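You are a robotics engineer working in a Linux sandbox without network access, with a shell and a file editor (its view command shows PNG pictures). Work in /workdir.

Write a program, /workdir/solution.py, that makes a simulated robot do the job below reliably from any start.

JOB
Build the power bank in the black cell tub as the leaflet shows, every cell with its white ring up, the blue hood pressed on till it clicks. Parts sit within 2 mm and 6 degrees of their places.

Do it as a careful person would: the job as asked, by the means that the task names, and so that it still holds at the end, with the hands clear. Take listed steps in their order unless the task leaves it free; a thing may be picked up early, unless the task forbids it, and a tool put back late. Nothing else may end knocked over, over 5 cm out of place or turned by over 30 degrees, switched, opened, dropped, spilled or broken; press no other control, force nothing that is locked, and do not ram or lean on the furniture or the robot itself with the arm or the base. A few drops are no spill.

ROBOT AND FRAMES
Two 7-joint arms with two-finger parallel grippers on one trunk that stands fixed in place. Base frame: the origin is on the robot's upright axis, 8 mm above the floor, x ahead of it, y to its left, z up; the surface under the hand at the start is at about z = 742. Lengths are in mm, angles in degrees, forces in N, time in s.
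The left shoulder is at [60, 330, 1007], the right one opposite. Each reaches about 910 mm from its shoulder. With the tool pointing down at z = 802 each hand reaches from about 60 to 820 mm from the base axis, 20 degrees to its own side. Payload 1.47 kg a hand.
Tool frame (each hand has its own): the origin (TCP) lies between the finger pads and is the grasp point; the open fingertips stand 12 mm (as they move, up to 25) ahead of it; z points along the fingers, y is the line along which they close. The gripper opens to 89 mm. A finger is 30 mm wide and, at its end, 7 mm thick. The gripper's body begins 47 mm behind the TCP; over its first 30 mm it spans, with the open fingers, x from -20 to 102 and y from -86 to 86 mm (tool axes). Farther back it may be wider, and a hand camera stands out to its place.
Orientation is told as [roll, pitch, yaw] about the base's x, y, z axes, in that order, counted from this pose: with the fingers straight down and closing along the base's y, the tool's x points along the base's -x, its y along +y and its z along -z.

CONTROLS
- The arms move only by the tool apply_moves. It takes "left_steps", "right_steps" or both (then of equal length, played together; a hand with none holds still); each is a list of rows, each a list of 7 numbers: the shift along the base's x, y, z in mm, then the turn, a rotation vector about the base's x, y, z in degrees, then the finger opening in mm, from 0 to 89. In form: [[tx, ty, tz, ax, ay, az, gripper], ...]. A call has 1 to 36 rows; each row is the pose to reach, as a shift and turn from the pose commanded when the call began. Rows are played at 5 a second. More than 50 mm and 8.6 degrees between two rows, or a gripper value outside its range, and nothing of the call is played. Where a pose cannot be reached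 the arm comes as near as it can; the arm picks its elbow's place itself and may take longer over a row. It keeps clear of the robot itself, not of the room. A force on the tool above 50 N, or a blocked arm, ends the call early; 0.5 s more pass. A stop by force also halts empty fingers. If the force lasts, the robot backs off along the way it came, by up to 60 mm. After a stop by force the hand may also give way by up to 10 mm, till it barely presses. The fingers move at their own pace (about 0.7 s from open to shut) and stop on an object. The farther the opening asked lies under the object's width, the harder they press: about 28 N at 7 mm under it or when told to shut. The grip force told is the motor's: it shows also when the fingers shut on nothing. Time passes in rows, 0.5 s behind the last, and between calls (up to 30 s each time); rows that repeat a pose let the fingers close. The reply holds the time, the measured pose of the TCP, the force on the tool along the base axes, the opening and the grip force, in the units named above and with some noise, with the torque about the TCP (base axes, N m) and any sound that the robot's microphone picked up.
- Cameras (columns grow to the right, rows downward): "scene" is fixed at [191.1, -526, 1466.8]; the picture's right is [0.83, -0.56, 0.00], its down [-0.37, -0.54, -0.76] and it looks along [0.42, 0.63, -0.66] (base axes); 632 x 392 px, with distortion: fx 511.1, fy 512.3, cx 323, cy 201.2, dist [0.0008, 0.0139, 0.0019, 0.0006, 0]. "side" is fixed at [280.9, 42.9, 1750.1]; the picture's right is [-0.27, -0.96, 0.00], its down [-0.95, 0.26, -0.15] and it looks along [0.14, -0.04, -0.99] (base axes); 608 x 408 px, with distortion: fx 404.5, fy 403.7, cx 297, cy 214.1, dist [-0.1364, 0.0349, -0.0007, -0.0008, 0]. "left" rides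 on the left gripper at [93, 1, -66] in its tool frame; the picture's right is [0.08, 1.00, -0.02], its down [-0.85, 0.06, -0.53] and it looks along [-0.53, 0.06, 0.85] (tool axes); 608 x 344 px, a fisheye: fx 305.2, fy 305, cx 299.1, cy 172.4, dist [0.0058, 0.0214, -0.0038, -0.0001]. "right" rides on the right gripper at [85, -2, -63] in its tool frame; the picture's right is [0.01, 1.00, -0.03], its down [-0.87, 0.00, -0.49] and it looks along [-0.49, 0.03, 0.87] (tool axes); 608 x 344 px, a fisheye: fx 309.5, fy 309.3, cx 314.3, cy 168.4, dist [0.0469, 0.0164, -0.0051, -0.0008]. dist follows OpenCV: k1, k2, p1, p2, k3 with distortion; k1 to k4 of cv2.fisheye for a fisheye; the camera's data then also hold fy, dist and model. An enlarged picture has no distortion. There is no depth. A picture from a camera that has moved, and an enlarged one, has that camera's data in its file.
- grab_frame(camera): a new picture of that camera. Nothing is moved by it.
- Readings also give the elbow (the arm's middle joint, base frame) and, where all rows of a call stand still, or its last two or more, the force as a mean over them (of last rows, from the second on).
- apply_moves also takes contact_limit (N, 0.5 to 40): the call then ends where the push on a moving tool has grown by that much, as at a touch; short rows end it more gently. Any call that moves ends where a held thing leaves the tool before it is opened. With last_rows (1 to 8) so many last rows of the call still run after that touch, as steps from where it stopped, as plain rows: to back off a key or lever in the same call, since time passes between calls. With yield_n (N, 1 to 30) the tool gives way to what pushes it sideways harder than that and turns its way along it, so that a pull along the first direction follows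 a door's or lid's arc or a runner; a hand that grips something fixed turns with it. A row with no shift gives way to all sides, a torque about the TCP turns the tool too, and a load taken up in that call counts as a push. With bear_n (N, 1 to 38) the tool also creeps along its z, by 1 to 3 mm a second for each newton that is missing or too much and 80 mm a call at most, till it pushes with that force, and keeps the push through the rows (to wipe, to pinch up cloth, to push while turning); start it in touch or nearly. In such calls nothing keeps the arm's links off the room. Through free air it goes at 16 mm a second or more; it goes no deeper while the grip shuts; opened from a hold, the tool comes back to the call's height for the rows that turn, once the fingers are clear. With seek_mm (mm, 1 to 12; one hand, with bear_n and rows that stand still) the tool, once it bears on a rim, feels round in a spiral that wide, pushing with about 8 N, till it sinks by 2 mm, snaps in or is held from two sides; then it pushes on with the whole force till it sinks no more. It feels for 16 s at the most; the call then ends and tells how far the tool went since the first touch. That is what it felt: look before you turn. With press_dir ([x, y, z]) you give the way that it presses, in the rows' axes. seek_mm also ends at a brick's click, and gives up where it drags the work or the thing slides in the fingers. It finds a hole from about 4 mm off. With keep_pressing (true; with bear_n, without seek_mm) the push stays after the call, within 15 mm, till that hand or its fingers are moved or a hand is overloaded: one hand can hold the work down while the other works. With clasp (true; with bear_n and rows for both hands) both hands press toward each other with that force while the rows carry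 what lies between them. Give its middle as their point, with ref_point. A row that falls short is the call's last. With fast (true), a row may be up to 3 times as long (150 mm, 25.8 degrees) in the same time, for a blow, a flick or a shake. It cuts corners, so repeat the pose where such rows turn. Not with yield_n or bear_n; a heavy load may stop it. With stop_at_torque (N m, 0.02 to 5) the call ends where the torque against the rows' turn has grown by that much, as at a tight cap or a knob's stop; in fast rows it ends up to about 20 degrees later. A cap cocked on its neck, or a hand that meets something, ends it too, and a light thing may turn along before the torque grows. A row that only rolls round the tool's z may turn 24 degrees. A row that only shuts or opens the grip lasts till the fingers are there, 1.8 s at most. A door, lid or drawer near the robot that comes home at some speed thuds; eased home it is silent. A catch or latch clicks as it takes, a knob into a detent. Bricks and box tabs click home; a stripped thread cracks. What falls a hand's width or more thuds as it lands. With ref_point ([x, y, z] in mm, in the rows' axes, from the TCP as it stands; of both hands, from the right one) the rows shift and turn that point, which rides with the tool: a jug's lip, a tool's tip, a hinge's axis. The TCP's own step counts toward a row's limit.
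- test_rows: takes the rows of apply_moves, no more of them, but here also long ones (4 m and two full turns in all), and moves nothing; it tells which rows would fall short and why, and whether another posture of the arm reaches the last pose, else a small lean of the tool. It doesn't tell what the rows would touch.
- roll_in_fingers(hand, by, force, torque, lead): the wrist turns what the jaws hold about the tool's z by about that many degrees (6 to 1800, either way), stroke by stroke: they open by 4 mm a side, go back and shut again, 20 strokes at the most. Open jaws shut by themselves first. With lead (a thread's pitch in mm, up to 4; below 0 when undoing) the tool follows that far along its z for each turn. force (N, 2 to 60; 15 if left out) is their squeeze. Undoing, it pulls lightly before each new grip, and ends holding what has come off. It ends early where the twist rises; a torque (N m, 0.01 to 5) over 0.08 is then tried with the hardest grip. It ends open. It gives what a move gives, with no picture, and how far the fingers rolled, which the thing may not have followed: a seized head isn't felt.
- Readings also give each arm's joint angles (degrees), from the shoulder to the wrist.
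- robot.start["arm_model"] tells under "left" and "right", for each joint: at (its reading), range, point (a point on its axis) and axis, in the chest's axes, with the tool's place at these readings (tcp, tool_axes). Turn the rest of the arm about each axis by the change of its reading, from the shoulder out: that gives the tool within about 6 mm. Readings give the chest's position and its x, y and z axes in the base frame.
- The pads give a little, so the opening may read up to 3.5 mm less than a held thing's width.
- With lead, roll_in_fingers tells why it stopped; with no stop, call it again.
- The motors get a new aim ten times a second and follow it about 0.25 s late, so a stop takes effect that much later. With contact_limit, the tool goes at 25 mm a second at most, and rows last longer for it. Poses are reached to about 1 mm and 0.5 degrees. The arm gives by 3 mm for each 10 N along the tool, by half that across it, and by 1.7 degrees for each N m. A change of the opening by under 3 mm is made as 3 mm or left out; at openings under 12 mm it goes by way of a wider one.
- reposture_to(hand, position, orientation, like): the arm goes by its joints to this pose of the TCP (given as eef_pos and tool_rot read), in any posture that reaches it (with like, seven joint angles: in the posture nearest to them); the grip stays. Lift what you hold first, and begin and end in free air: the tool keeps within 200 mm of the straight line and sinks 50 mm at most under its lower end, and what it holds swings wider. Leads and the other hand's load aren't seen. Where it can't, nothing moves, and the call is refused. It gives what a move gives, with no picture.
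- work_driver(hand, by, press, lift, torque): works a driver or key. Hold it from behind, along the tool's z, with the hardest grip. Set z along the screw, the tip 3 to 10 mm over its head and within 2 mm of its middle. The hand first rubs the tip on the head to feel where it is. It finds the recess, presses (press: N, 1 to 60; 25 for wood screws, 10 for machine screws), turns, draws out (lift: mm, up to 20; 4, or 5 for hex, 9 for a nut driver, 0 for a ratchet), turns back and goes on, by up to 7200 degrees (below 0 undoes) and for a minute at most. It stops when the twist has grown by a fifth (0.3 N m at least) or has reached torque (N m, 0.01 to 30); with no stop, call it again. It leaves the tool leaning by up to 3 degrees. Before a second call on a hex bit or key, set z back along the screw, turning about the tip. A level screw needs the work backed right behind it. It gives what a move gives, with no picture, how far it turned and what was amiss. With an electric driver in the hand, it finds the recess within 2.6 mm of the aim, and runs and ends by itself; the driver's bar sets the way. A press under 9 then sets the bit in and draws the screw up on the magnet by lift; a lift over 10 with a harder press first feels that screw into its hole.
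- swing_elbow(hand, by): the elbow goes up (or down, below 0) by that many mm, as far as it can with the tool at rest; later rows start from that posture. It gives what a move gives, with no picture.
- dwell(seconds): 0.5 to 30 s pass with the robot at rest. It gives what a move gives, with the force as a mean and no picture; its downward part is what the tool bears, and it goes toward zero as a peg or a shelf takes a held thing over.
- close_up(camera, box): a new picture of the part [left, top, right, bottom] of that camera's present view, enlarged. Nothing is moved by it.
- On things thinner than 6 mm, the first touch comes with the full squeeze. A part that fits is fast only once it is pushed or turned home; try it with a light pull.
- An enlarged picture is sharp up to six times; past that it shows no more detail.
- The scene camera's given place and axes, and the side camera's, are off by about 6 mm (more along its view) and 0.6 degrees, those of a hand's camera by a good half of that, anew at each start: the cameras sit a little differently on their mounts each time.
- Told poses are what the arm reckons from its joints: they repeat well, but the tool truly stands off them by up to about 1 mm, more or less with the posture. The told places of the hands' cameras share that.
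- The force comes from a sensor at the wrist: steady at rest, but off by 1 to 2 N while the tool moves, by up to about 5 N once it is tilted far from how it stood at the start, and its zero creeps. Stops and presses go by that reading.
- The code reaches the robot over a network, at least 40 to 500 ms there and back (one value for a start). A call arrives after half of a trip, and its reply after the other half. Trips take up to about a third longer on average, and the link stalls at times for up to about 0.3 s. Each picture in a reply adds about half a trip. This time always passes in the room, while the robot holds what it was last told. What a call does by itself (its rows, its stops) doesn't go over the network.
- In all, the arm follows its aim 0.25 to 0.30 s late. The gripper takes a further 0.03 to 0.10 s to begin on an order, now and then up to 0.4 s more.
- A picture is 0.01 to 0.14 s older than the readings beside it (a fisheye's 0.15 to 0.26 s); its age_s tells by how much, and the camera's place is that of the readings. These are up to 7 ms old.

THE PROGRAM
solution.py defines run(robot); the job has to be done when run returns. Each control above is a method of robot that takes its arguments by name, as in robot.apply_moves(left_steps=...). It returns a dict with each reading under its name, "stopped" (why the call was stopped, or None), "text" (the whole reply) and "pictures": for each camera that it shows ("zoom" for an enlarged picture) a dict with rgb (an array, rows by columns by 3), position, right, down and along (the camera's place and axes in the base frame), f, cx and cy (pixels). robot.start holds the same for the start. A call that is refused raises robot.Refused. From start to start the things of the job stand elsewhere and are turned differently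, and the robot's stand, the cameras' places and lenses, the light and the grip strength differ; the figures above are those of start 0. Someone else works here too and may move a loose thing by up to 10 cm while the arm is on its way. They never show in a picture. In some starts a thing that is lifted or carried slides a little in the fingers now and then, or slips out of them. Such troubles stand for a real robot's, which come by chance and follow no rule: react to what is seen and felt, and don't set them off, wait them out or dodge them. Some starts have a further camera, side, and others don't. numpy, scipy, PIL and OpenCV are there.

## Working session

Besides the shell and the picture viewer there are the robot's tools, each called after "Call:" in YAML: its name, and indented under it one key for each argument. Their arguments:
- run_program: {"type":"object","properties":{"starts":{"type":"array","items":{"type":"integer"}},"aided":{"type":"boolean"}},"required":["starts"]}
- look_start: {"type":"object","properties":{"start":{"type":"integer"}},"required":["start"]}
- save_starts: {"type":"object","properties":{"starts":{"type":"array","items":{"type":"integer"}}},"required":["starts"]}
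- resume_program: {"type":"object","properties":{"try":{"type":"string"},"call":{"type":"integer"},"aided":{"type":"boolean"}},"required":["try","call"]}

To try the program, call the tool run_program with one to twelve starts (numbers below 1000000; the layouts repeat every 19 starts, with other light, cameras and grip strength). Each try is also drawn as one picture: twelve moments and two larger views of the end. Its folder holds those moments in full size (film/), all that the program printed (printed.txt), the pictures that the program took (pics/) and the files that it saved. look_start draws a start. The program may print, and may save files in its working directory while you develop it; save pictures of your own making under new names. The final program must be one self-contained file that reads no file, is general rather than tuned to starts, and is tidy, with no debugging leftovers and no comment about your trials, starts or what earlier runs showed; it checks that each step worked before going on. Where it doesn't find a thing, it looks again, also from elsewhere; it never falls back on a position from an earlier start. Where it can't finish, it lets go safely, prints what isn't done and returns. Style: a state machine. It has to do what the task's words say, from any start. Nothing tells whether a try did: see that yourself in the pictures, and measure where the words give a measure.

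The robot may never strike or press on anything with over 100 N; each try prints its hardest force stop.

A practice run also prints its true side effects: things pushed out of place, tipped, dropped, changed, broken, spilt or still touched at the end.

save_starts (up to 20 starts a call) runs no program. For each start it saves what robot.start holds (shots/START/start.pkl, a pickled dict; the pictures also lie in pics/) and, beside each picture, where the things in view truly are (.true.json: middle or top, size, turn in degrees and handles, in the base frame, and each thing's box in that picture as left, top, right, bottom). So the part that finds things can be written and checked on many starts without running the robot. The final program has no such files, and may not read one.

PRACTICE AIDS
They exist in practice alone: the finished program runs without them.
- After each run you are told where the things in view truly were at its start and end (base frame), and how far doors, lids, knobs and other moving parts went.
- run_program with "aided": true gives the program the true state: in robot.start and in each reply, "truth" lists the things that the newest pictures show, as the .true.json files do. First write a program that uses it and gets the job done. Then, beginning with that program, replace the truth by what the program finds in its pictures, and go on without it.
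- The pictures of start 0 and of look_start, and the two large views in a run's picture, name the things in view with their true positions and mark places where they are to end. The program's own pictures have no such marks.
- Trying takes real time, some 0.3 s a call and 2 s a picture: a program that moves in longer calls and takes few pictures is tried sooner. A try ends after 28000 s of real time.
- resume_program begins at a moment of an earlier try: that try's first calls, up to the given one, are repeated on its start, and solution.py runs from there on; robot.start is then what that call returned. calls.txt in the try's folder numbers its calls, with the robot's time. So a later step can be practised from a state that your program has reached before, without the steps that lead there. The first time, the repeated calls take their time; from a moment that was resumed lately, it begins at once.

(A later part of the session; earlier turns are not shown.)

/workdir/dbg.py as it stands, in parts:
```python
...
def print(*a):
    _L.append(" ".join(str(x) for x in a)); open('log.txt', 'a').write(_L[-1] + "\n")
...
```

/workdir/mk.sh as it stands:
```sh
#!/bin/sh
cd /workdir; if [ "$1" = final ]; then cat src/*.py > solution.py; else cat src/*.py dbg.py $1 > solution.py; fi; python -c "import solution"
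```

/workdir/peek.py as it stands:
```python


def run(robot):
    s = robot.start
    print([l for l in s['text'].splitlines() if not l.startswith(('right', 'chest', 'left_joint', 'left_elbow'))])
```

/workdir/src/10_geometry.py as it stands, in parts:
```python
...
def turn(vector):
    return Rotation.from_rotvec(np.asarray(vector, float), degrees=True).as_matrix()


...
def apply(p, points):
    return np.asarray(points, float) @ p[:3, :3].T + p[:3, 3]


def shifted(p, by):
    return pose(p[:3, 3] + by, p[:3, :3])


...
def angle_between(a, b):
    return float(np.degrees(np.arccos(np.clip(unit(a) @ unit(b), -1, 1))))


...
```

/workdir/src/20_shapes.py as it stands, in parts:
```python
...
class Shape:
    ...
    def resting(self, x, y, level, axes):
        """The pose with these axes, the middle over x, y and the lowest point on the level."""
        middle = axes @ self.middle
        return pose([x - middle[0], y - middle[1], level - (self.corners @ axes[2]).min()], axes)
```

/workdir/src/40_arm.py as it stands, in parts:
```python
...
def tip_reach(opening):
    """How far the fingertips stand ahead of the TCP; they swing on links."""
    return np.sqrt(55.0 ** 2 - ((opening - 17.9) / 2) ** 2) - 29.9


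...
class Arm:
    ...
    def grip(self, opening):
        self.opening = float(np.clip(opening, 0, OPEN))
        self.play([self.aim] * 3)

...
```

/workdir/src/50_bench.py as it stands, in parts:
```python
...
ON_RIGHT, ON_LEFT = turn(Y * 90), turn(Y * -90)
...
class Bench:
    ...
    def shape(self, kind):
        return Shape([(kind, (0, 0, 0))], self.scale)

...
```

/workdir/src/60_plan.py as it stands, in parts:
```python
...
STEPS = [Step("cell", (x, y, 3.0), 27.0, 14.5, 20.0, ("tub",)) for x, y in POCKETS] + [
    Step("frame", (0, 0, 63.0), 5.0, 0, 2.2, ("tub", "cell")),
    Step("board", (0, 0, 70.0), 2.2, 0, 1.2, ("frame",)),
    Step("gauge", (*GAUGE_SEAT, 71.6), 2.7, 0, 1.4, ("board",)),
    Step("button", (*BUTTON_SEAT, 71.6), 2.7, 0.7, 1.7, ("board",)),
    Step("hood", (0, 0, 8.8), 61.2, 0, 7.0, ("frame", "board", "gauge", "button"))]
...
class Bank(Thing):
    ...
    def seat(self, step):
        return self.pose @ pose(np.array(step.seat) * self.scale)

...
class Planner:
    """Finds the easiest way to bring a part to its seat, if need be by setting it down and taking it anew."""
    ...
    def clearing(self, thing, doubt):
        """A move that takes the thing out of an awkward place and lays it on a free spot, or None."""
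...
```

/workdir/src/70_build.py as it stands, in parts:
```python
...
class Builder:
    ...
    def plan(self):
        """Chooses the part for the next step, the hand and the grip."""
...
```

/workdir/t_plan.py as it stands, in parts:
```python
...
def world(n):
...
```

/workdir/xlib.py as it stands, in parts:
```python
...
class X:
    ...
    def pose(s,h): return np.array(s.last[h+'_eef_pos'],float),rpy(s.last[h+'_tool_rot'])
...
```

Call:
run_program:
  starts: [154,155,156,157,158,159,160,161,162,163,164,165]

```text
start 154: the program ran to its end; ended at 751 s after 499 calls; force stops 0; side effects: none; picture: runs/051_start154/film.png
truly, at the start (base frame, mm): black cell tub middle [254.0, 133.0, 771.0], turned 54.0 degrees; green round cell middle [393.0, 144.0, 794.0], turned 27.0 degrees; green round cell middle [414.0, 103.0, 794.0], turned -86.0 degrees; green round cell middle [434.0, 165.0, 794.0], turned -124.0 degrees; green round cell middle [455.0, 124.0, 794.0], turned 16.0 degrees; green round cell middle [476.0, 186.0, 794.0], turned 144.0 degrees; green round cell middle [497.0, 145.0, 794.0], turned 19.0 degrees; white contact frame middle [302.0, -85.0, 768.0], turned 98.0 degrees; power board middle [368.0, -108.0, 776.0], turned -91.0 degrees; charge gauge middle [423.0, -85.0, 774.0], turned -91.0 degrees; orange push button middle [422.0, -136.0, 777.0], turned -70.0 degrees; blue hood middle [524.0, -54.0, 780.0], turned 103.0 degrees; grey board rest middle [362.0, -108.0, 764.0], turned -91.0 degrees; grey cell rack middle [445.0, 145.0, 767.0], turned -63.0 degrees
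truly, at the end (base frame, mm): black cell tub middle [254.0, 135.0, 771.0], turned 55.0 degrees; green round cell middle [235.0, 124.0, 791.0], turned 44.0 degrees; green round cell middle [246.0, 140.0, 791.0], turned -158.0 degrees; green round cell middle [257.0, 157.0, 791.0], turned 133.0 degrees; green round cell middle [251.0, 113.0, 791.0], turned -46.0 degrees; green round cell middle [262.0, 130.0, 791.0], turned 22.0 degrees; green round cell middle [273.0, 146.0, 791.0], turned -68.0 degrees; white contact frame middle [254.0, 135.0, 822.0], turned -125.0 degrees; power board middle [254.0, 135.0, 830.0], turned 55.0 degrees; charge gauge middle [256.0, 123.0, 830.0], turned 55.0 degrees; orange push button middle [269.0, 144.0, 832.0], turned 46.0 degrees; blue hood middle [254.0, 135.0, 800.0], turned 55.0 degrees
Setback: the cell slipped out of the fingers
The power bank is built.

start 155: the program ran to its end; ended at 763 s after 528 calls; force stops 0; side effects: none; picture: runs/051_start155/film.png
truly, at the start (base frame, mm): black cell tub middle [575.0, -55.0, 757.0], turned 81.0 degrees; green round cell middle [358.0, 124.0, 779.0], turned 77.0 degrees; green round cell middle [358.0, 78.0, 779.0], turned -110.0 degrees; green round cell middle [403.0, 124.0, 779.0], turned -80.0 degrees; green round cell middle [404.0, 78.0, 779.0], turned 122.0 degrees; green round cell middle [429.0, 139.0, 779.0], turned 102.0 degrees; green round cell middle [449.0, 79.0, 779.0], turned 176.0 degrees; white contact frame middle [368.0, -152.0, 753.0], turned 60.0 degrees; power board middle [413.0, -194.0, 761.0], turned 151.0 degrees; charge gauge middle [469.0, -213.0, 759.0], turned -133.0 degrees; orange push button middle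 [434.0, -251.0, 761.0], turned -45.0 degrees; blue hood middle [625.0, 87.0, 766.0], turned 10.0 degrees; grey cell rack middle [403.0, 101.0, 752.0], turned -90.0 degrees; grey board rest middle [409.0, -190.0, 749.0], turned -133.0 degrees; leaflet middle [762.0, -135.0, 872.0], turned -98.0 degrees
truly, at the end (base frame, mm): black cell tub middle [578.0, -54.0, 757.0], turned 81.0 degrees; green round cell middle [590.0, -36.0, 777.0], turned 0.0 degrees; green round cell middle [587.0, -55.0, 777.0], turned 154.0 degrees; green round cell middle [585.0, -75.0, 777.0], turned -69.0 degrees; green round cell middle [568.0, -53.0, 777.0], turned 26.0 degrees; green round cell middle [571.0, -34.0, 777.0], turned 68.0 degrees; green round cell middle [565.0, -72.0, 777.0], turned 163.0 degrees; white contact frame middle [578.0, -54.0, 807.0], turned 81.0 degrees; power board middle [578.0, -54.0, 815.0], turned 81.0 degrees; charge gauge middle [585.0, -65.0, 815.0], turned -99.0 degrees; orange push button middle [587.0, -40.0, 817.0], turned -56.0 degrees; blue hood middle [578.0, -54.0, 786.0], turned 81.0 degrees; grey parts rest middle [523.0, -704.0, 749.0], turned -65.0 degrees
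Setback: the cell slipped out of the fingers
Setback: the hood lies another way round
The power bank is built.

start 156: the program ran to its end; ended at 1045 s after 565 calls; force stops 0; side effects: none; picture: runs/051_start156/film.png
truly, at the start (base frame, mm): black cell tub middle [467.0, 130.0, 774.0], turned 158.0 degrees; green round cell middle [625.0, 99.0, 798.0], turned 140.0 degrees; green round cell middle [613.0, 51.0, 798.0], turned -107.0 degrees; green round cell middle [672.0, 87.0, 798.0], turned -163.0 degrees; green round cell middle [660.0, 39.0, 798.0], turned 33.0 degrees; green round cell middle [720.0, 75.0, 798.0], turned -162.0 degrees; green round cell middle [708.0, 27.0, 798.0], turned -32.0 degrees; white contact frame middle [403.0, -127.0, 769.0], turned 92.0 degrees; power board middle [459.0, -148.0, 777.0], turned 85.0 degrees; charge gauge middle [507.0, -118.0, 775.0], turned -91.0 degrees; orange push button middle [506.0, -166.0, 777.0], turned 65.0 degrees; blue hood middle [654.0, -63.0, 784.0], turned 110.0 degrees; grey board rest middle [452.0, -140.0, 765.0], turned -91.0 degrees
truly, at the end (base frame, mm): black cell tub middle [468.0, 129.0, 774.0], turned 158.0 degrees; green round cell middle [483.0, 112.0, 795.0], turned -148.0 degrees; green round cell middle [464.0, 120.0, 795.0], turned -32.0 degrees; green round cell middle [445.0, 127.0, 795.0], turned -103.0 degrees; green round cell middle [491.0, 131.0, 795.0], turned 101.0 degrees; green round cell middle [472.0, 139.0, 795.0], turned 82.0 degrees; green round cell middle [453.0, 147.0, 795.0], turned 104.0 degrees; white contact frame middle [468.0, 129.0, 828.0], turned -22.0 degrees; power board middle [469.0, 130.0, 837.0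], turned 158.0 degrees; charge gauge middle [482.0, 134.0, 837.0], turned 157.0 degrees; orange push button middle [457.0, 142.0, 839.0], turned 12.0 degrees; blue hood middle [468.0, 129.0, 805.0], turned 158.0 degrees
Setback: the hood lies another way round
The power bank is built.

start 157: the program ran to its end; ended at 696 s after 483 calls; force stops 0; side effects: none; picture: runs/051_start157/film.png
truly, at the start (base frame, mm): black cell tub middle [564.0, -116.0, 759.0], turned 177.0 degrees; green round cell middle [341.0, 152.0, 783.0], turned 160.0 degrees; green round cell middle [316.0, 110.0, 783.0], turned 158.0 degrees; green round cell middle [383.0, 128.0, 783.0], turned 67.0 degrees; green round cell middle [359.0, 85.0, 783.0], turned -126.0 degrees; green round cell middle [426.0, 104.0, 783.0], turned -162.0 degrees; green round cell middle [401.0, 61.0, 783.0], turned 138.0 degrees; white contact frame middle [315.0, -35.0, 754.0], turned 96.0 degrees; power board middle [382.0, -58.0, 762.0], turned -96.0 degrees; charge gauge middle [439.0, -38.0, 761.0], turned -96.0 degrees; orange push button middle [433.0, -91.0, 763.0], turned 62.0 degrees; blue hood middle [593.0, 59.0, 768.0], turned -8.0 degrees; grey cell rack middle [371.0, 107.0, 754.0], turned -120.0 degrees; grey board rest middle [376.0, -57.0, 750.0], turned -96.0 degrees
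truly, at the end (base frame, mm): black cell tub middle [566.0, -116.0, 759.0], turned 177.0 degrees; green round cell middle [545.0, -104.0, 780.0], turned -171.0 degrees; green round cell middle [566.0, -105.0, 780.0], turned -170.0 degrees; green round cell middle [587.0, -107.0, 780.0], turned -169.0 degrees; green round cell middle [544.0, -125.0, 780.0], turned -105.0 degrees; green round cell middle [565.0, -126.0, 780.0], turned -38.0 degrees; green round cell middle [586.0, -127.0, 780.0], turned 166.0 degrees; white contact frame middle [566.0, -116.0, 812.0], turned 178.0 degrees; power board middle [565.0, -116.0, 821.0], turned 178.0 degrees; charge gauge middle [576.0, -108.0, 821.0], turned -3.0 degrees; orange push button middle [550.0, -108.0, 823.0], turned -59.0 degrees; blue hood middle [566.0, -116.0, 790.0], turned 177.0 degrees
The power bank is built.

start 158: the program ran to its end; ended at 736 s after 427 calls; force stops 2, the hardest at 50 N; side effects: none; picture: runs/051_start158/film.png
truly, at the start (base frame, mm): black cell tub middle [386.0, -47.0, 756.0], turned 22.0 degrees; green round cell middle [489.0, 51.0, 778.0], turned 169.0 degrees; green round cell middle [471.0, 9.0, 779.0], turned -57.0 degrees; green round cell middle [531.0, 33.0, 778.0], turned -90.0 degrees; green round cell middle [513.0, -9.0, 778.0], turned 143.0 degrees; green round cell middle [573.0, 15.0, 778.0], turned -49.0 degrees; green round cell middle [555.0, -27.0, 778.0], turned -17.0 degrees; white contact frame middle [496.0, -159.0, 752.0], turned 106.0 degrees; power board middle [552.0, -153.0, 760.0], turned 101.0 degrees; charge gauge middle [599.0, -125.0, 759.0], turned -84.0 degrees; orange push button middle [603.0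, -173.0, 761.0], turned -102.0 degrees; blue hood middle [625.0, 117.0, 765.0], turned 126.0 degrees; grey board rest middle [547.0, -154.0, 748.0], turned -84.0 degrees; grey cell rack middle [522.0, 12.0, 751.0], turned -113.0 degrees
truly, at the end (base frame, mm): black cell tub middle [391.0, -55.0, 756.0], turned 15.0 degrees; green round cell middle [388.0, -45.0, 776.0], turned 94.0 degrees; green round cell middle [369.0, -50.0, 776.0], turned -108.0 degrees; green round cell middle [407.0, -40.0, 776.0], turned -131.0 degrees; green round cell middle [546.0, 3.0, 756.0], turned 73.0 degrees; green round cell middle [394.0, -64.0, 776.0], turned 28.0 degrees; green round cell middle [375.0, -69.0, 776.0], turned 5.0 degrees; white contact frame middle [502.0, -166.0, 752.0], turned 106.0 degrees; power board middle [553.0, -153.0, 760.0], turned 101.0 degrees; charge gauge middle [599.0, -126.0, 759.0], turned -84.0 degrees; orange push button middle [604.0, -173.0, 761.0], turned -102.0 degrees; blue hood middle [625.0, 117.0, 765.0], turned 126.0 degrees
Setback: the cell slipped out of the fingers
Setback: the cell slipped out of the fingers
Setback: the arm fell short
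Setback: the arm fell short
Setback: stopped in row 9 (left hand): the force on the tool passed its limit at 50 N (the readings are from after the stop); the commanded pose is now the measured one
Setback: the arm fell short
Setback: the arm fell short
Setback: the arm fell short
Setback: the arm fell short
Setback: the arm fell short
Setback: the arm fell short
Setback: the arm fell short
Setback: the arm fell short
Setback: the arm fell short
Setback: the arm fell short
Setback: stopped in row 9 (left hand): the force on the tool passed its limit at 50 N (the readings are from after the stop); the commanded pose is now the measured one
Not done: cell, frame, board, gauge, button, hood - stopped in row 9 (left hand): the force on the tool passed its limit at 50 N (the readings are from after the stop); the commanded pose is now the measured one

start 159: the program ran to its end; ended at 742 s after 475 calls; force stops 0; side effects: none; picture: runs/051_start159/film.png
truly, at the start (base frame, mm): black cell tub middle [369.0, 118.0, 769.0], turned 128.0 degrees; green round cell middle [495.0, 140.0, 791.0], turned 87.0 degrees; green round cell middle [472.0, 101.0, 791.0], turned -77.0 degrees; green round cell middle [534.0, 117.0, 791.0], turned 45.0 degrees; green round cell middle [511.0, 78.0, 791.0], turned -150.0 degrees; green round cell middle [572.0, 94.0, 791.0], turned 173.0 degrees; green round cell middle [549.0, 55.0, 791.0], turned 168.0 degrees; white contact frame middle [407.0, -93.0, 764.0], turned -76.0 degrees; power board middle [471.0, -101.0, 772.0], turned -97.0 degrees; charge gauge middle [528.0, -84.0, 770.0], turned -97.0 degrees; orange push button middle [523.0, -132.0, 773.0], turned -130.0 degrees; blue hood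 middle [485.0, -226.0, 777.0], turned -64.0 degrees; grey board rest middle [464.0, -100.0, 761.0], turned -97.0 degrees; grey cell rack middle [522.0, 98.0, 764.0], turned -121.0 degrees
truly, at the end (base frame, mm): black cell tub middle [371.0, 118.0, 769.0], turned 128.0 degrees; green round cell middle [363.0, 112.0, 788.0], turned 167.0 degrees; green round cell middle [375.0, 97.0, 788.0], turned -103.0 degrees; green round cell middle [390.0, 108.0, 788.0], turned 119.0 degrees; green round cell middle [351.0, 127.0, 788.0], turned -143.0 degrees; green round cell middle [366.0, 139.0, 788.0], turned -173.0 degrees; green round cell middle [378.0, 123.0, 788.0], turned 138.0 degrees; white contact frame middle [371.0, 117.0, 818.0], turned -52.0 degrees; power board middle [371.0, 117.0, 826.0], turned 128.0 degrees; charge gauge middle [383.0, 114.0, 826.0], turned -52.0 degrees; orange push button middle [367.0, 133.0, 828.0], turned -127.0 degrees; blue hood middle [371.0, 118.0, 797.0], turned 128.0 degrees
Setback: the hood lies another way round
The power bank is built.

start 160: the program ran to its end; ended at 885 s after 607 calls; force stops 0; side effects: none; picture: runs/051_start160/film.png
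truly, at the start (base frame, mm): black cell tub middle [387.0, 32.0, 762.0], turned -152.0 degrees; green round cell middle [319.0, 196.0, 784.0], turned 127.0 degrees; green round cell middle [327.0, 150.0, 784.0], turned 153.0 degrees; green round cell middle [365.0, 203.0, 784.0], turned 124.0 degrees; green round cell middle [372.0, 158.0, 784.0], turned -38.0 degrees; green round cell middle [410.0, 211.0, 784.0], turned 123.0 degrees; green round cell middle [417.0, 166.0, 784.0], turned -163.0 degrees; white contact frame middle [387.0, -133.0, 758.0], turned 140.0 degrees; power board middle [438.0, -96.0, 766.0], turned 167.0 degrees; charge gauge middle [448.0, -53.0, 765.0], turned -44.0 degrees; orange push button middle [485.0, -88.0, 767.0], turned 141.0 degrees; blue hood middle [504.0, 56.0, 771.0], turned -73.0 degrees; grey cell rack middle [368.0, 181.0, 757.0], turned -80.0 degrees; grey board rest middle [426.0, -111.0, 754.0], turned -44.0 degrees; leaflet middle [762.0, 53.0, 874.0], turned -96.0 degrees
truly, at the end (base frame, mm): black cell tub middle [389.0, 32.0, 762.0], turned -153.0 degrees; green round cell middle [393.0, 23.0, 781.0], turned 27.0 degrees; green round cell middle [384.0, 40.0, 781.0], turned -7.0 degrees; green round cell middle [376.0, 14.0, 781.0], turned 61.0 degrees; green round cell middle [367.0, 31.0, 781.0], turned 174.0 degrees; green round cell middle [410.0, 32.0, 781.0], turned -2.0 degrees; green round cell middle [402.0, 49.0, 781.0], turned 34.0 degrees; white contact frame middle [389.0, 32.0, 812.0], turned -153.0 degrees; power board middle [389.0, 31.0, 820.0], turned 27.0 degrees; charge gauge middle [384.0, 19.0, 820.0], turned 27.0 degrees; orange push button middle [405.0, 32.0, 822.0], turned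 104.0 degrees; blue hood middle [389.0, 32.0, 791.0], turned 27.0 degrees; grey parts rest middle [567.0, -528.0, 754.0], turned -91.0 degrees
Setback: the cell slipped out of the fingers
Setback: the cell slipped out of the fingers
Setback: the hood lies another way round
The power bank is built.

start 161: the program ran to its end; ended at 811 s after 489 calls; force stops 0; side effects: none; picture: runs/051_start161/film.png
truly, at the start (base frame, mm): black cell tub middle [333.0, -244.0, 768.0], turned -135.0 degrees; green round cell middle [522.0, 32.0, 791.0], turned 163.0 degrees; green round cell middle [535.0, -11.0, 791.0], turned 63.0 degrees; green round cell middle [565.0, 46.0, 791.0], turned 173.0 degrees; green round cell middle [579.0, 3.0, 791.0], turned -139.0 degrees; green round cell middle [608.0, 60.0, 791.0], turned 18.0 degrees; green round cell middle [622.0, 17.0, 791.0], turned 172.0 degrees; white contact frame middle [452.0, -236.0, 765.0], turned -90.0 degrees; power board middle [504.0, -261.0, 774.0], turned -100.0 degrees; charge gauge middle [556.0, -247.0, 772.0], turned -100.0 degrees; orange push button middle [548.0, -295.0, 774.0], turned 47.0 degrees; blue hood middle [514.0, -101.0, 777.0], turned -139.0 degrees; grey cell rack middle [572.0, 24.0, 764.0], turned -72.0 degrees; grey board rest middle [499.0, -260.0, 761.0], turned -100.0 degrees; leaflet middle [784.0, -122.0, 884.0], turned -94.0 degrees
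truly, at the end (base frame, mm): black cell tub middle [335.0, -245.0, 768.0], turned -135.0 degrees; green round cell middle [328.0, -238.0, 788.0], turned 123.0 degrees; green round cell middle [315.0, -252.0, 788.0], turned 56.0 degrees; green round cell middle [328.0, -265.0, 788.0], turned 122.0 degrees; green round cell middle [342.0, -225.0, 788.0], turned -150.0 degrees; green round cell middle [356.0, -238.0, 788.0], turned 5.0 degrees; green round cell middle [342.0, -252.0, 788.0], turned -166.0 degrees; white contact frame middle [336.0, -245.0, 818.0], turned -135.0 degrees; power board middle [336.0, -245.0, 826.0], turned 45.0 degrees; charge gauge middle [334.0, -258.0, 826.0], turned -135.0 degrees; orange push button middle [351.0, -239.0, 828.0], turned 180.0 degrees; blue hood middle [335.0, -245.0, 797.0], turned 45.0 degrees
The power bank is built.

start 162: the program ran to its end; ended at 979 s after 689 calls; force stops 0; side effects: none; picture: runs/051_start162/film.png
truly, at the start (base frame, mm): black cell tub middle [317.0, -236.0, 763.0], turned -29.0 degrees; green round cell middle [429.0, 87.0, 786.0], turned -90.0 degrees; green round cell middle [441.0, 42.0, 786.0], turned 76.0 degrees; green round cell middle [474.0, 98.0, 786.0], turned -56.0 degrees; green round cell middle [485.0, 54.0, 786.0], turned 171.0 degrees; green round cell middle [518.0, 110.0, 786.0], turned 122.0 degrees; green round cell middle [530.0, 66.0, 786.0], turned -154.0 degrees; white contact frame middle [307.0, -110.0, 760.0], turned 93.0 degrees; power board middle [372.0, -79.0, 768.0], turned 108.0 degrees; charge gauge middle [418.0, -40.0, 766.0], turned -72.0 degrees; orange push button middle [432.0, -86.0, 769.0], turned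 -46.0 degrees; blue hood middle [329.0, 91.0, 772.0], turned -36.0 degrees; grey cell rack middle [480.0, 76.0, 759.0], turned -75.0 degrees; grey board rest middle [366.0, -81.0, 756.0], turned -72.0 degrees; leaflet middle [698.0, -9.0, 873.0], turned -93.0 degrees; corroded keypad board middle [715.0, -480.0, 764.0], turned -44.0 degrees
truly, at the end (base frame, mm): black cell tub middle [321.0, -236.0, 763.0], turned -29.0 degrees; green round cell middle [299.0, -235.0, 783.0], turned -26.0 degrees; green round cell middle [333.0, -254.0, 783.0], turned -18.0 degrees; green round cell middle [326.0, -227.0, 783.0], turned 4.0 degrees; green round cell middle [316.0, -244.0, 783.0], turned -153.0 degrees; green round cell middle [309.0, -218.0, 783.0], turned 159.0 degrees; green round cell middle [342.0, -237.0, 783.0], turned -42.0 degrees; white contact frame middle [321.0, -236.0, 814.0], turned 151.0 degrees; power board middle [321.0, -236.0, 822.0], turned 150.0 degrees; charge gauge middle [333.0, -234.0, 822.0], turned -30.0 degrees; orange push button middle [311.0, -223.0, 824.0], turned -16.0 degrees; blue hood middle [321.0, -236.0, 792.0], turned 151.0 degrees
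Setback: the cell slipped out of the fingers
Setback: the cell slipped out of the fingers
Setback: the cell slipped out of the fingers
The power bank is built.

start 163: the program ran to its end; ended at 848 s after 502 calls; force stops 0; side effects: none; picture: runs/051_start163/film.png
truly, at the start (base frame, mm): black cell tub middle [555.0, -168.0, 773.0], turned 167.0 degrees; green round cell middle [340.0, 142.0, 795.0], turned 2.0 degrees; green round cell middle [331.0, 98.0, 795.0], turned 40.0 degrees; green round cell middle [367.0, 115.0, 795.0], turned -39.0 degrees; green round cell middle [375.0, 88.0, 795.0], turned -37.0 degrees; green round cell middle [428.0, 123.0, 795.0], turned -171.0 degrees; green round cell middle [419.0, 78.0, 795.0], turned -75.0 degrees; white contact frame middle [386.0, -41.0, 769.0], turned 54.0 degrees; power board middle [448.0, -51.0, 776.0], turned -113.0 degrees; charge gauge middle [505.0, -47.0, 775.0], turned -113.0 degrees; orange push button middle [484.0, -96.0, 777.0], turned 119.0 degrees; blue hood middle [618.0, -38.0, 781.0], turned 179.0 degrees; grey cell rack middle [379.0, 110.0, 768.0], turned -102.0 degrees; grey board rest middle [442.0, -49.0, 765.0], turned -113.0 degrees; leaflet middle [810.0, -20.0, 892.0], turned -83.0 degrees
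truly, at the end (base frame, mm): black cell tub middle [555.0, -166.0, 772.0], turned 169.0 degrees; green round cell middle [538.0, -153.0, 792.0], turned 23.0 degrees; green round cell middle [557.0, -156.0, 792.0], turned 20.0 degrees; green round cell middle [575.0, -160.0, 792.0], turned 47.0 degrees; green round cell middle [553.0, -176.0, 792.0], turned -45.0 degrees; green round cell middle [534.0, -172.0, 792.0], turned -121.0 degrees; green round cell middle [572.0, -180.0, 792.0], turned -68.0 degrees; white contact frame middle [555.0, -166.0, 822.0], turned 169.0 degrees; power board middle [555.0, -166.0, 830.0], turned 169.0 degrees; charge gauge middle [566.0, -160.0, 830.0], turned -11.0 degrees; orange push button middle [542.0, -157.0, 832.0], turned -19.0 degrees; blue hood middle [555.0, -166.0, 801.0], turned 169.0 degrees
Setback: the hood lies another way round
The power bank is built.

start 164: the program ran to its end; ended at 997 s after 681 calls; force stops 0; side effects: none; picture: runs/051_start164/film.png
truly, at the start (base frame, mm): black cell tub middle [533.0, 137.0, 757.0], turned -150.0 degrees; green round cell middle [359.0, 47.0, 779.0], turned 25.0 degrees; green round cell middle [380.0, 8.0, 779.0], turned -9.0 degrees; green round cell middle [398.0, 68.0, 779.0], turned 168.0 degrees; green round cell middle [419.0, 29.0, 779.0], turned 108.0 degrees; green round cell middle [436.0, 90.0, 779.0], turned 32.0 degrees; green round cell middle [458.0, 51.0, 779.0], turned -44.0 degrees; white contact frame middle [357.0, -101.0, 754.0], turned 74.0 degrees; power board middle [415.0, -127.0, 763.0], turned -113.0 degrees; charge gauge middle [469.0, -124.0, 761.0], turned -113.0 degrees; orange push button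 middle [450.0, -169.0, 763.0], turned -102.0 degrees; blue hood middle [663.0, 176.0, 766.0], turned 41.0 degrees; grey board rest middle [409.0, -125.0, 750.0], turned -113.0 degrees; grey cell rack middle [408.0, 49.0, 753.0], turned -61.0 degrees
truly, at the end (base frame, mm): black cell tub middle [535.0, 135.0, 757.0], turned -150.0 degrees; green round cell middle [540.0, 127.0, 776.0], turned 21.0 degrees; green round cell middle [557.0, 136.0, 776.0], turned 4.0 degrees; green round cell middle [547.0, 152.0, 776.0], turned 131.0 degrees; green round cell middle [523.0, 117.0, 776.0], turned 19.0 degrees; green round cell middle [514.0, 133.0, 776.0], turned -4.0 degrees; green round cell middle [531.0, 143.0, 776.0], turned 64.0 degrees; white contact frame middle [535.0, 135.0, 806.0], turned 30.0 degrees; power board middle [535.0, 134.0, 814.0], turned 30.0 degrees; charge gauge middle [531.0, 123.0, 814.0], turned -150.0 degrees; orange push button middle [552.0, 137.0, 816.0], turned -92.0 degrees; blue hood middle [535.0, 135.0, 785.0], turned 30.0 degrees
Setback: the cell slipped out of the fingers
Setback: the cell slipped out of the fingers
Setback: the hood slipped out of the fingers
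Setback: the hood isn't where it was
The power bank is built.

start 165: the program ran to its end; ended at 930 s after 631 calls; force stops 0; side effects: none; picture: runs/051_start165/film.png
truly, at the start (base frame, mm): black cell tub middle [375.0, 46.0, 774.0], turned 134.0 degrees; green round cell middle [458.0, 243.0, 796.0], turned -86.0 degrees; green round cell middle [455.0, 199.0, 796.0], turned 27.0 degrees; green round cell middle [503.0, 240.0, 796.0], turned 13.0 degrees; green round cell middle [499.0, 195.0, 796.0], turned 128.0 degrees; green round cell middle [548.0, 237.0, 796.0], turned 178.0 degrees; green round cell middle [544.0, 192.0, 796.0], turned 167.0 degrees; white contact frame middle [323.0, -160.0, 770.0], turned 122.0 degrees; power board middle [374.0, -110.0, 779.0], turned 73.0 degrees; charge gauge middle [398.0, -64.0, 777.0], turned -56.0 degrees; orange push button middle [426.0, -105.0, 779.0], turned -8.0 degrees; blue hood middle [287.0, 155.0, 782.0], turned 71.0 degrees; grey cell rack middle [501.0, 218.0, 769.0], turned -94.0 degrees; grey board rest middle [361.0, -117.0, 767.0], turned -56.0 degrees; leaflet middle [747.0, 74.0, 900.0], turned -97.0 degrees
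truly, at the end (base frame, mm): black cell tub middle [380.0, 44.0, 774.0], turned 132.0 degrees; green round cell middle [360.0, 52.0, 793.0], turned -132.0 degrees; green round cell middle [386.0, 24.0, 793.0], turned -14.0 degrees; green round cell middle [387.0, 50.0, 793.0], turned 53.0 degrees; green round cell middle [373.0, 38.0, 793.0], turned 165.0 degrees; green round cell middle [374.0, 65.0, 793.0], turned -145.0 degrees; green round cell middle [400.0, 36.0, 793.0], turned -59.0 degrees; white contact frame middle [381.0, 44.0, 823.0], turned -48.0 degrees; power board middle [381.0, 44.0, 831.0], turned 132.0 degrees; charge gauge middle [393.0, 42.0, 831.0], turned -48.0 degrees; orange push button middle [376.0, 59.0, 833.0], turned -85.0 degrees; blue hood middle [380.0, 44.0, 802.0], turned 132.0 degrees
Setback: the cell slipped out of the fingers
The power bank is built.
```

```bash
cd /workdir && ls runs/051_start158 runs/051_start158/film; ls runs/051_start158/pics | tail -12; tail -85 runs/051_start158/calls.txt | awk '{print $1,$2,$4}' | paste - - - - -
```

```text
runs/051_start158:
calls.txt
film
film.png
pics
printed.txt
solution.py

runs/051_start158/film:
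00_0s.png
01_25s.png
02_62s.png
03_88s.png
04_137s.png
05_173s.png
06_239s.png
07_307s.png
08_420s.png
09_530s.png
10_690s.png
11_736s.png
397_zoom.json
397_zoom.png
406_zoom.json
406_zoom.png
408_zoom.json
408_zoom.png
416_zoom.json
416_zoom.png
418_zoom.json
418_zoom.png
470_zoom.json
470_zoom.png
343 537.9 close_up	344 540.0 apply_moves	345 541.9 apply_moves	346 543.4 apply_moves	347 544.8 apply_moves
348 545.3 test_rows	349 549.8 apply_moves	350 549.9 close_up	351 552.2 apply_moves	352 552.4 close_up
353 552.9 close_up	354 554.0 apply_moves	355 557.3 apply_moves	356 560.2 apply_moves	357 562.0 apply_moves
358 563.5 apply_moves	359 564.8 apply_moves	360 566.7 apply_moves	361 566.8 close_up	362 569.2 apply_moves
363 569.3 close_up	364 590.1 test_rows	365 594.5 apply_moves	366 595.8 apply_moves	367 597.3 swing_elbow
368 597.4 test_rows	369 602.9 apply_moves	370 603.0 close_up	371 605.2 apply_moves	372 605.3 close_up
373 607.4 apply_moves	374 609.3 apply_moves	375 611.0 apply_moves	376 612.5 apply_moves	377 613.8 apply_moves
378 615.1 swing_elbow	379 615.4 test_rows	380 621.3 apply_moves	381 622.6 apply_moves	382 626.2 apply_moves
383 628.9 apply_moves	384 630.2 apply_moves	385 633.9 apply_moves	386 636.1 apply_moves	387 639.8 apply_moves
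388 642.5 apply_moves	389 643.8 apply_moves	390 647.4 apply_moves	391 650.1 apply_moves	392 651.4 apply_moves
393 655.1 apply_moves	394 657.8 apply_moves	395 659.0 apply_moves	396 662.7 apply_moves	397 665.4 apply_moves
398 666.7 apply_moves	399 670.4 apply_moves	400 673.0 apply_moves	401 674.3 apply_moves	402 678.0 apply_moves
403 680.7 apply_moves	404 682.0 apply_moves	405 685.6 apply_moves	406 688.3 apply_moves	407 689.6 apply_moves
408 693.3 apply_moves	409 695.9 apply_moves	410 697.2 apply_moves	411 700.9 apply_moves	412 703.6 apply_moves
413 704.8 apply_moves	414 708.5 apply_moves	415 711.2 apply_moves	416 712.5 apply_moves	417 716.2 apply_moves
418 718.4 apply_moves	419 718.7 test_rows	420 724.0 apply_moves	421 724.1 close_up	422 726.0 apply_moves
423 727.8 apply_moves	424 729.3 apply_moves	425 730.4 apply_moves	426 730.5 test_rows	427 736.0 apply_moves
```

View /workdir/runs/051_start158/film.png

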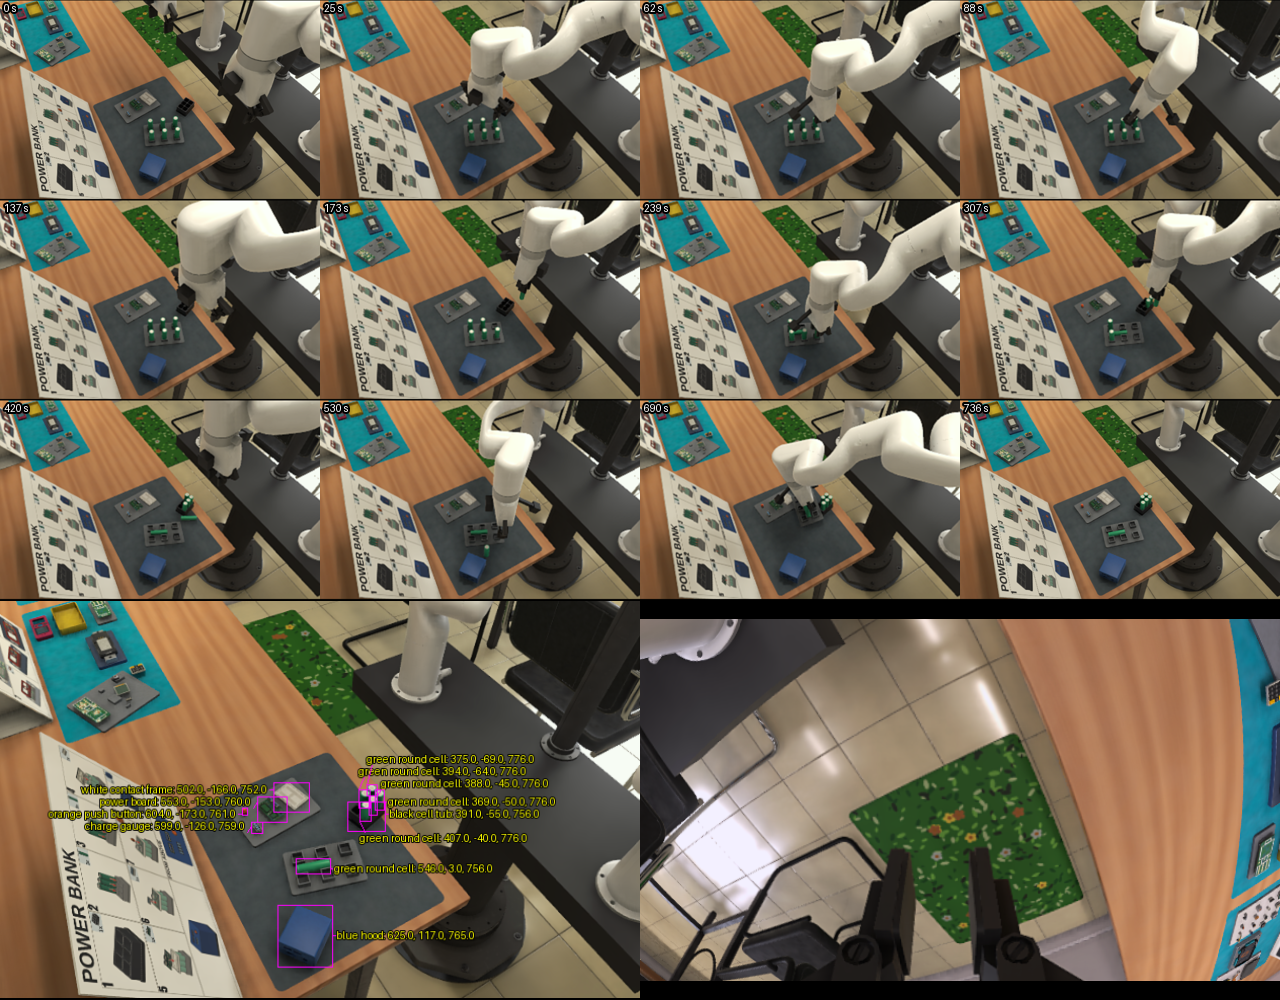

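```bash
cd /workdir && python - <<'EOF'
import cv2, numpy as np
a=cv2.imread('runs/051_start158/film/10_690s.png'); print(a.shape)
h,w=a.shape[:2]
c=cv2.resize(a[int(h*.25):int(h*.8), int(w*.3):int(w*.7)],(700,608),interpolation=cv2.INTER_CUBIC)
z=cv2.imread('runs/051_start158/pics/418_zoom.png'); z=cv2.resize(z,(608,608))
cv2.imwrite('m.png',np.hstack([c,z]))
EOF
```

```text
(400, 640, 3)
```

View /workdir/m.png

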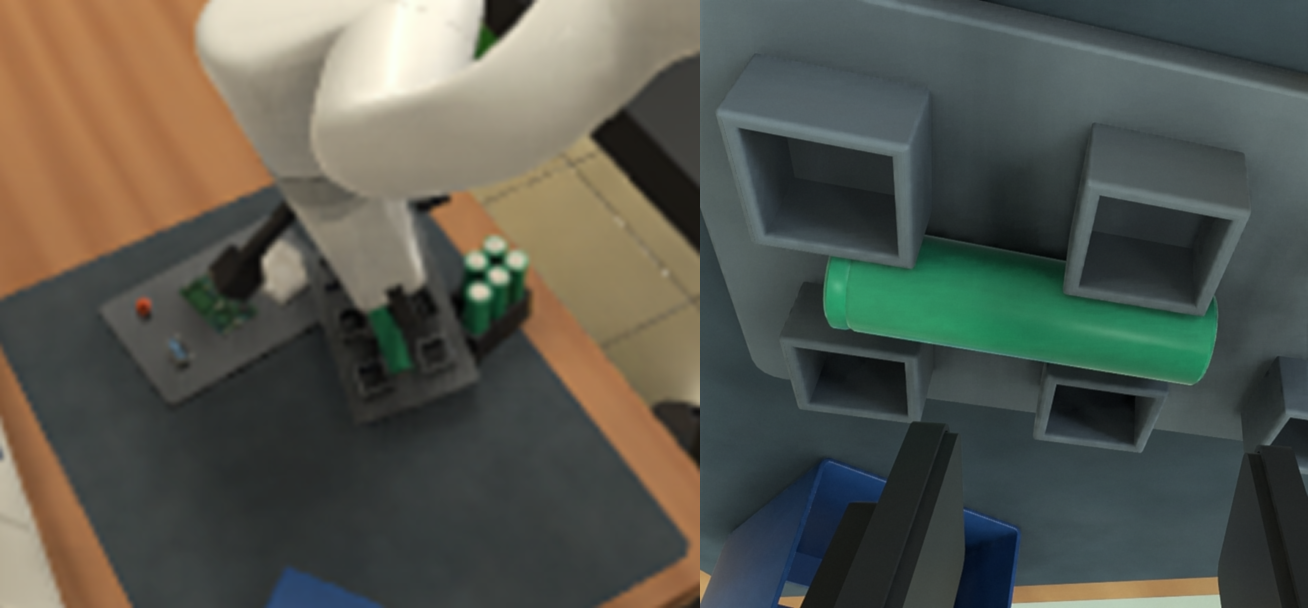

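```bash
cd /workdir && cat t_plan.py | head -40; sed -n '/^def box(/,/^def rounded/p' src/10*.py; cat runs/051_start158/pics/418_zoom.json | tr -d ' \n' | cut -c1-400; echo; ls shots | head -30 | tr '\n' ' '
```

```text
from off import *
class R:
    start=pickle.load(open('shots/0/start.pkl','rb'))
def truth(n):
    o={}
    for f in sorted(glob.glob(f'shots/{n}/pics/*.true.json')):
        j=json.load(open(f)); j=j if isinstance(j,list) else j['things']
        for t in j: o[t['name'],tuple(t['centre'])]=t
    return list(o.values())
def world(n):
    T=truth(n); g=lambda k:[t for t in T if t['name'].endswith(k)]
    b=Bench(R); b.ready=b.arms; b.working=b.arms[0]
    b.measure_rack(np.array([[*t['centre'][:2],t['foot_top_z'][1]] for t in g('round cell')]))
    for k,name in (('frame','contact frame'),('board','power board'),('gauge','charge gauge'),('button','push button'),('hood','blue hood')):
        t=g(name)[0]; sh=b.shape(k); b.things.append(Thing(k,sh,sh.resting(*t['centre'][:2],t['foot_top_z'][0],turn(Z*t['yaw'])@(ON_FRONT if k=='hood' else UPRIGHT))))
    t=g('cell tub')[0]; P=pose([*t['centre'][:2],b.table],turn(Z*t['yaw'])); bank=Bank(min((P@s for s in spins('tub')),key=lambda p:p[0,1]),b.scale,b.table); b.things.append(bank)
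    frame,board,gauge,button=b.things[6:10]
    b.note_rest(board,gauge,button)
    b.outline=[t.middle[:2] for t in b.things]
    for t in g('leaflet')[:1]:
        a=turn(Z*(t['yaw']+90))@turn(Y*34); c=np.array(t['centre']); f=c-a[:,2]*(c[2]-b.table)/a[2,2]
        b.leaflet=[box([0,-240,-100],[250,240,350],pose(f,a))]; b.outline+=[(f+s*200*a[:,1])[:2] for s in (-1,1)]
    return b,bank
def chain(b,bank,th,step):
    pl=Planner(b); o=''
    for k in range(6):
        if abs(th.pose[2,2])<.9: th.pose=turned_like(th.kind,th.pose,pose(axes=ON_RIGHT))
        m=pl.plan(th,shifted(bank.seat(step),Z*step.release),0,[])
        m=m or pl.clearing(th,0)
        if m is None: return o+'X'
        o+='P' if m.grip.rough else str(m.grip.rank)
        if m.final: return o
        f=m.end
        if levelled(th.shape,f,1)[2,:3].__abs__().max()<.9999 and th.kind in SELF_RIGHTING and f[2,2]>(-.6 if th.kind!="board" else -.3): f=pose(f[:3,3],turn(swing(f[:3,2],Z))@f[:3,:3]) if th.kind in('frame','board') else levelled(th.shape,f,44)
        th.pose=th.shape.resting(*apply(m.end,th.shape.middle)[:2],b.table,f[:3,:3]); b.working=m.grip.arm
    return o+'L'
if __name__=='__main__':
    rng=np.random.default_rng(1)
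    for n in map(int,sys.argv[1:]):
        b,bank=world(n); o=[]; t0=time.time()
def box(low, high, place=np.eye(4)):
    """A box as five rows: its three axes, its middle and its half sizes."""
    low, high = np.minimum(low, high), np.maximum(low, high)
    return np.vstack([place[:3, :3].T, apply(place, (low + high) / 2), (high - low) / 2])


def box_gaps(first, second):
    """For each box of the first list: a lower bound on its distance to the boxes of the second."""
    a, b = np.broadcast_arrays(np.array(first)[:, None], np.array(second)[None])
    crossed = np.cross(a[:, :, :3, None], b[:, :, None, :3]).reshape(*a.shape[:2], 9, 3)
    axes = np.concatenate([a[:, :, :3], b[:, :, :3], unit(crossed + 1e-7)], axis=2)
    gaps = np.abs(axes @ (a[:, :, 3] - b[:, :, 3])[..., None])
    for c in (a, b):
        gaps -= np.abs(axes @ c[:, :, :3].swapaxes(2, 3)) @ c[:, :, 4, :, None]
    return gaps[..., 0].max(2).min(1)
{"position":[500.0,-80.3,834.0],"right":[-0.9835,0.1794,-0.0214],"down":[0.0964,0.6207,0.7781],"along":[0.1529,0.7632,-0.6278],"f":707.7,"cx":444.5,"cy":329.6,"age_s":0.195}

0 1 10 11 118 12 13 14 15 16 17 18 2 3 4 5 6 7 8 9 
```

```bash
cd /workdir && cat src/*.py peek.py > solution.py
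```

```text
(no output)
```

Call:
resume_program:
  try: "051_start158"
  call: 376

```text
start 158: the program ran to its end; ended at 613 s after 0 calls; force stops 0; side effects: pb rack is still touched; pb cell is still touched; picture: runs/052_start158/film.png
truly, at the start (base frame, mm): black cell tub middle [386.0, -47.0, 756.0], turned 22.0 degrees; green round cell middle [489.0, 51.0, 778.0], turned 169.0 degrees; green round cell middle [471.0, 9.0, 779.0], turned -57.0 degrees; green round cell middle [531.0, 33.0, 778.0], turned -90.0 degrees; green round cell middle [513.0, -9.0, 778.0], turned 143.0 degrees; green round cell middle [573.0, 15.0, 778.0], turned -49.0 degrees; green round cell middle [555.0, -27.0, 778.0], turned -17.0 degrees; white contact frame middle [496.0, -159.0, 752.0], turned 106.0 degrees; power board middle [552.0, -153.0, 760.0], turned 101.0 degrees; charge gauge middle [599.0, -125.0, 759.0], turned -84.0 degrees; orange push button middle [603.0, -173.0, 761.0], turned -102.0 degrees; blue hood middle [625.0, 117.0, 765.0], turned 126.0 degrees; grey board rest middle [547.0, -154.0, 748.0], turned -84.0 degrees; grey cell rack middle [522.0, 12.0, 751.0], turned -113.0 degrees
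truly, at the end (base frame, mm): black cell tub middle [387.0, -48.0, 756.0], turned 22.0 degrees; green round cell middle [383.0, -39.0, 776.0], turned 99.0 degrees; green round cell middle [365.0, -46.0, 776.0], turned -102.0 degrees; green round cell middle [402.0, -31.0, 776.0], turned -122.0 degrees; green round cell middle [542.0, 1.0, 781.0], turned 71.0 degrees; green round cell middle [391.0, -57.0, 776.0], turned 37.0 degrees; green round cell middle [373.0, -64.0, 776.0], turned 15.0 degrees; white contact frame middle [496.0, -159.0, 752.0], turned 106.0 degrees; power board middle [552.0, -153.0, 760.0], turned 101.0 degrees; charge gauge middle [599.0, -125.0, 759.0], turned -84.0 degrees; orange push button middle [603.0, -173.0, 761.0], turned -102.0 degrees; blue hood middle [625.0, 117.0, 765.0], turned 126.0 degrees; grey cell rack middle [524.0, 11.0, 776.0], turned -109.0 degrees; grey board rest middle [547.0, -154.0, 748.0], turned -84.0 degrees; leaflet middle [838.0, -60.0, 879.0], turned -96.0 degrees
['time_s: 612.5', 'left_eef_pos: [527.7, 22.6, 806.8]', 'left_tool_rot: [-0.1, -20.0, 73.9]', 'left_contact_force: [-1.3, 0.0, -1.6]', 'left_wrist_torque: [0.03, -0.17, -0.11]', 'left_grip_width: 23.6', 'left_grasp_force: 27.6', "left joints allow a turn about the tool's z of: [140.0, -230.0]"]
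```

```bash
cd /workdir && ./mk.sh final && cat > t_aisle.py <<'EOF'
from t_plan import *
for n in map(int, sys.argv[1:]):
    b, bank = world(n)
    plate = b.stands['rack'][0]; R_ = plate[:3].T; c = np.mean([s[3] for s in b.stands['rack'][1:]], 0)
    cells = [t for t in b.things if t.kind == 'cell']; th = cells[0]
    for t in cells[1:]: b.things.remove(t)
    for x, y, yaw in [(x, 0, 0) for x in (0, 6, 12, 21.8, 30, 40, 50)] + [(24.05 * b.scale, y, 90) for y in (0, 10, 20)]:
        p = c + R_ @ [x, y, 0]; th.pose = th.shape.resting(*p[:2], b.table + 5, R_ @ turn(Z * yaw) @ ON_RIGHT)
        pl = Planner(b); t0 = time.time()
        m = pl.plan(th, shifted(bank.seat(STEPS[0]), Z * 14.5), 0, []); t1 = time.time()
        m = m or pl.clearing(th, 0)
        if not m: print(n, x, y, yaw, 'none'); continue
        tool = m.start @ m.grip.tool
        corner = min((apply(tool, np.array([s * 15, 0, tip_reach(m.grip.width)])) for s in (-1, 1)), key=lambda q: q[2])
        print(n, round(x), y, yaw, 'rough' * m.grip.rough, 'rank %.0f w %.1f lean %.0f' % (m.grip.rank, m.grip.width, angle_between(tool[:3, 2], -Z)), 'close-vs-axis %.0f' % angle_between(tool[:3, 1], th.pose[:3, 2]), 'corner', (R_.T @ (corner - th.middle)).round(1), '%.0fs %.0fs' % (t1 - t0, time.time() - t1))
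EOF
python t_aisle.py 6
```

```text
6 0 0 0 none
6 6 0 0 none
6 12 0 0 none
6 21.8 0 0 none
6 30 0 0 none
6 40 0 0 rough rank 22 w 17.7 lean 7 close-vs-axis 97 corner [27.5  0.2 -3.3] 8s 2s
6 50 0 0  rank 3 w 17.5 lean 0 close-vs-axis 90 corner [11.3 -0.  -3. ] 8s 0s
6 22.847319317591722 0 90 none
6 22.847319317591722 10 90 none
6 23 20 90 rough rank 22 w 17.7 lean 7 close-vs-axis 83 corner [-0.2 27.5 -3.3] 8s 2s
```

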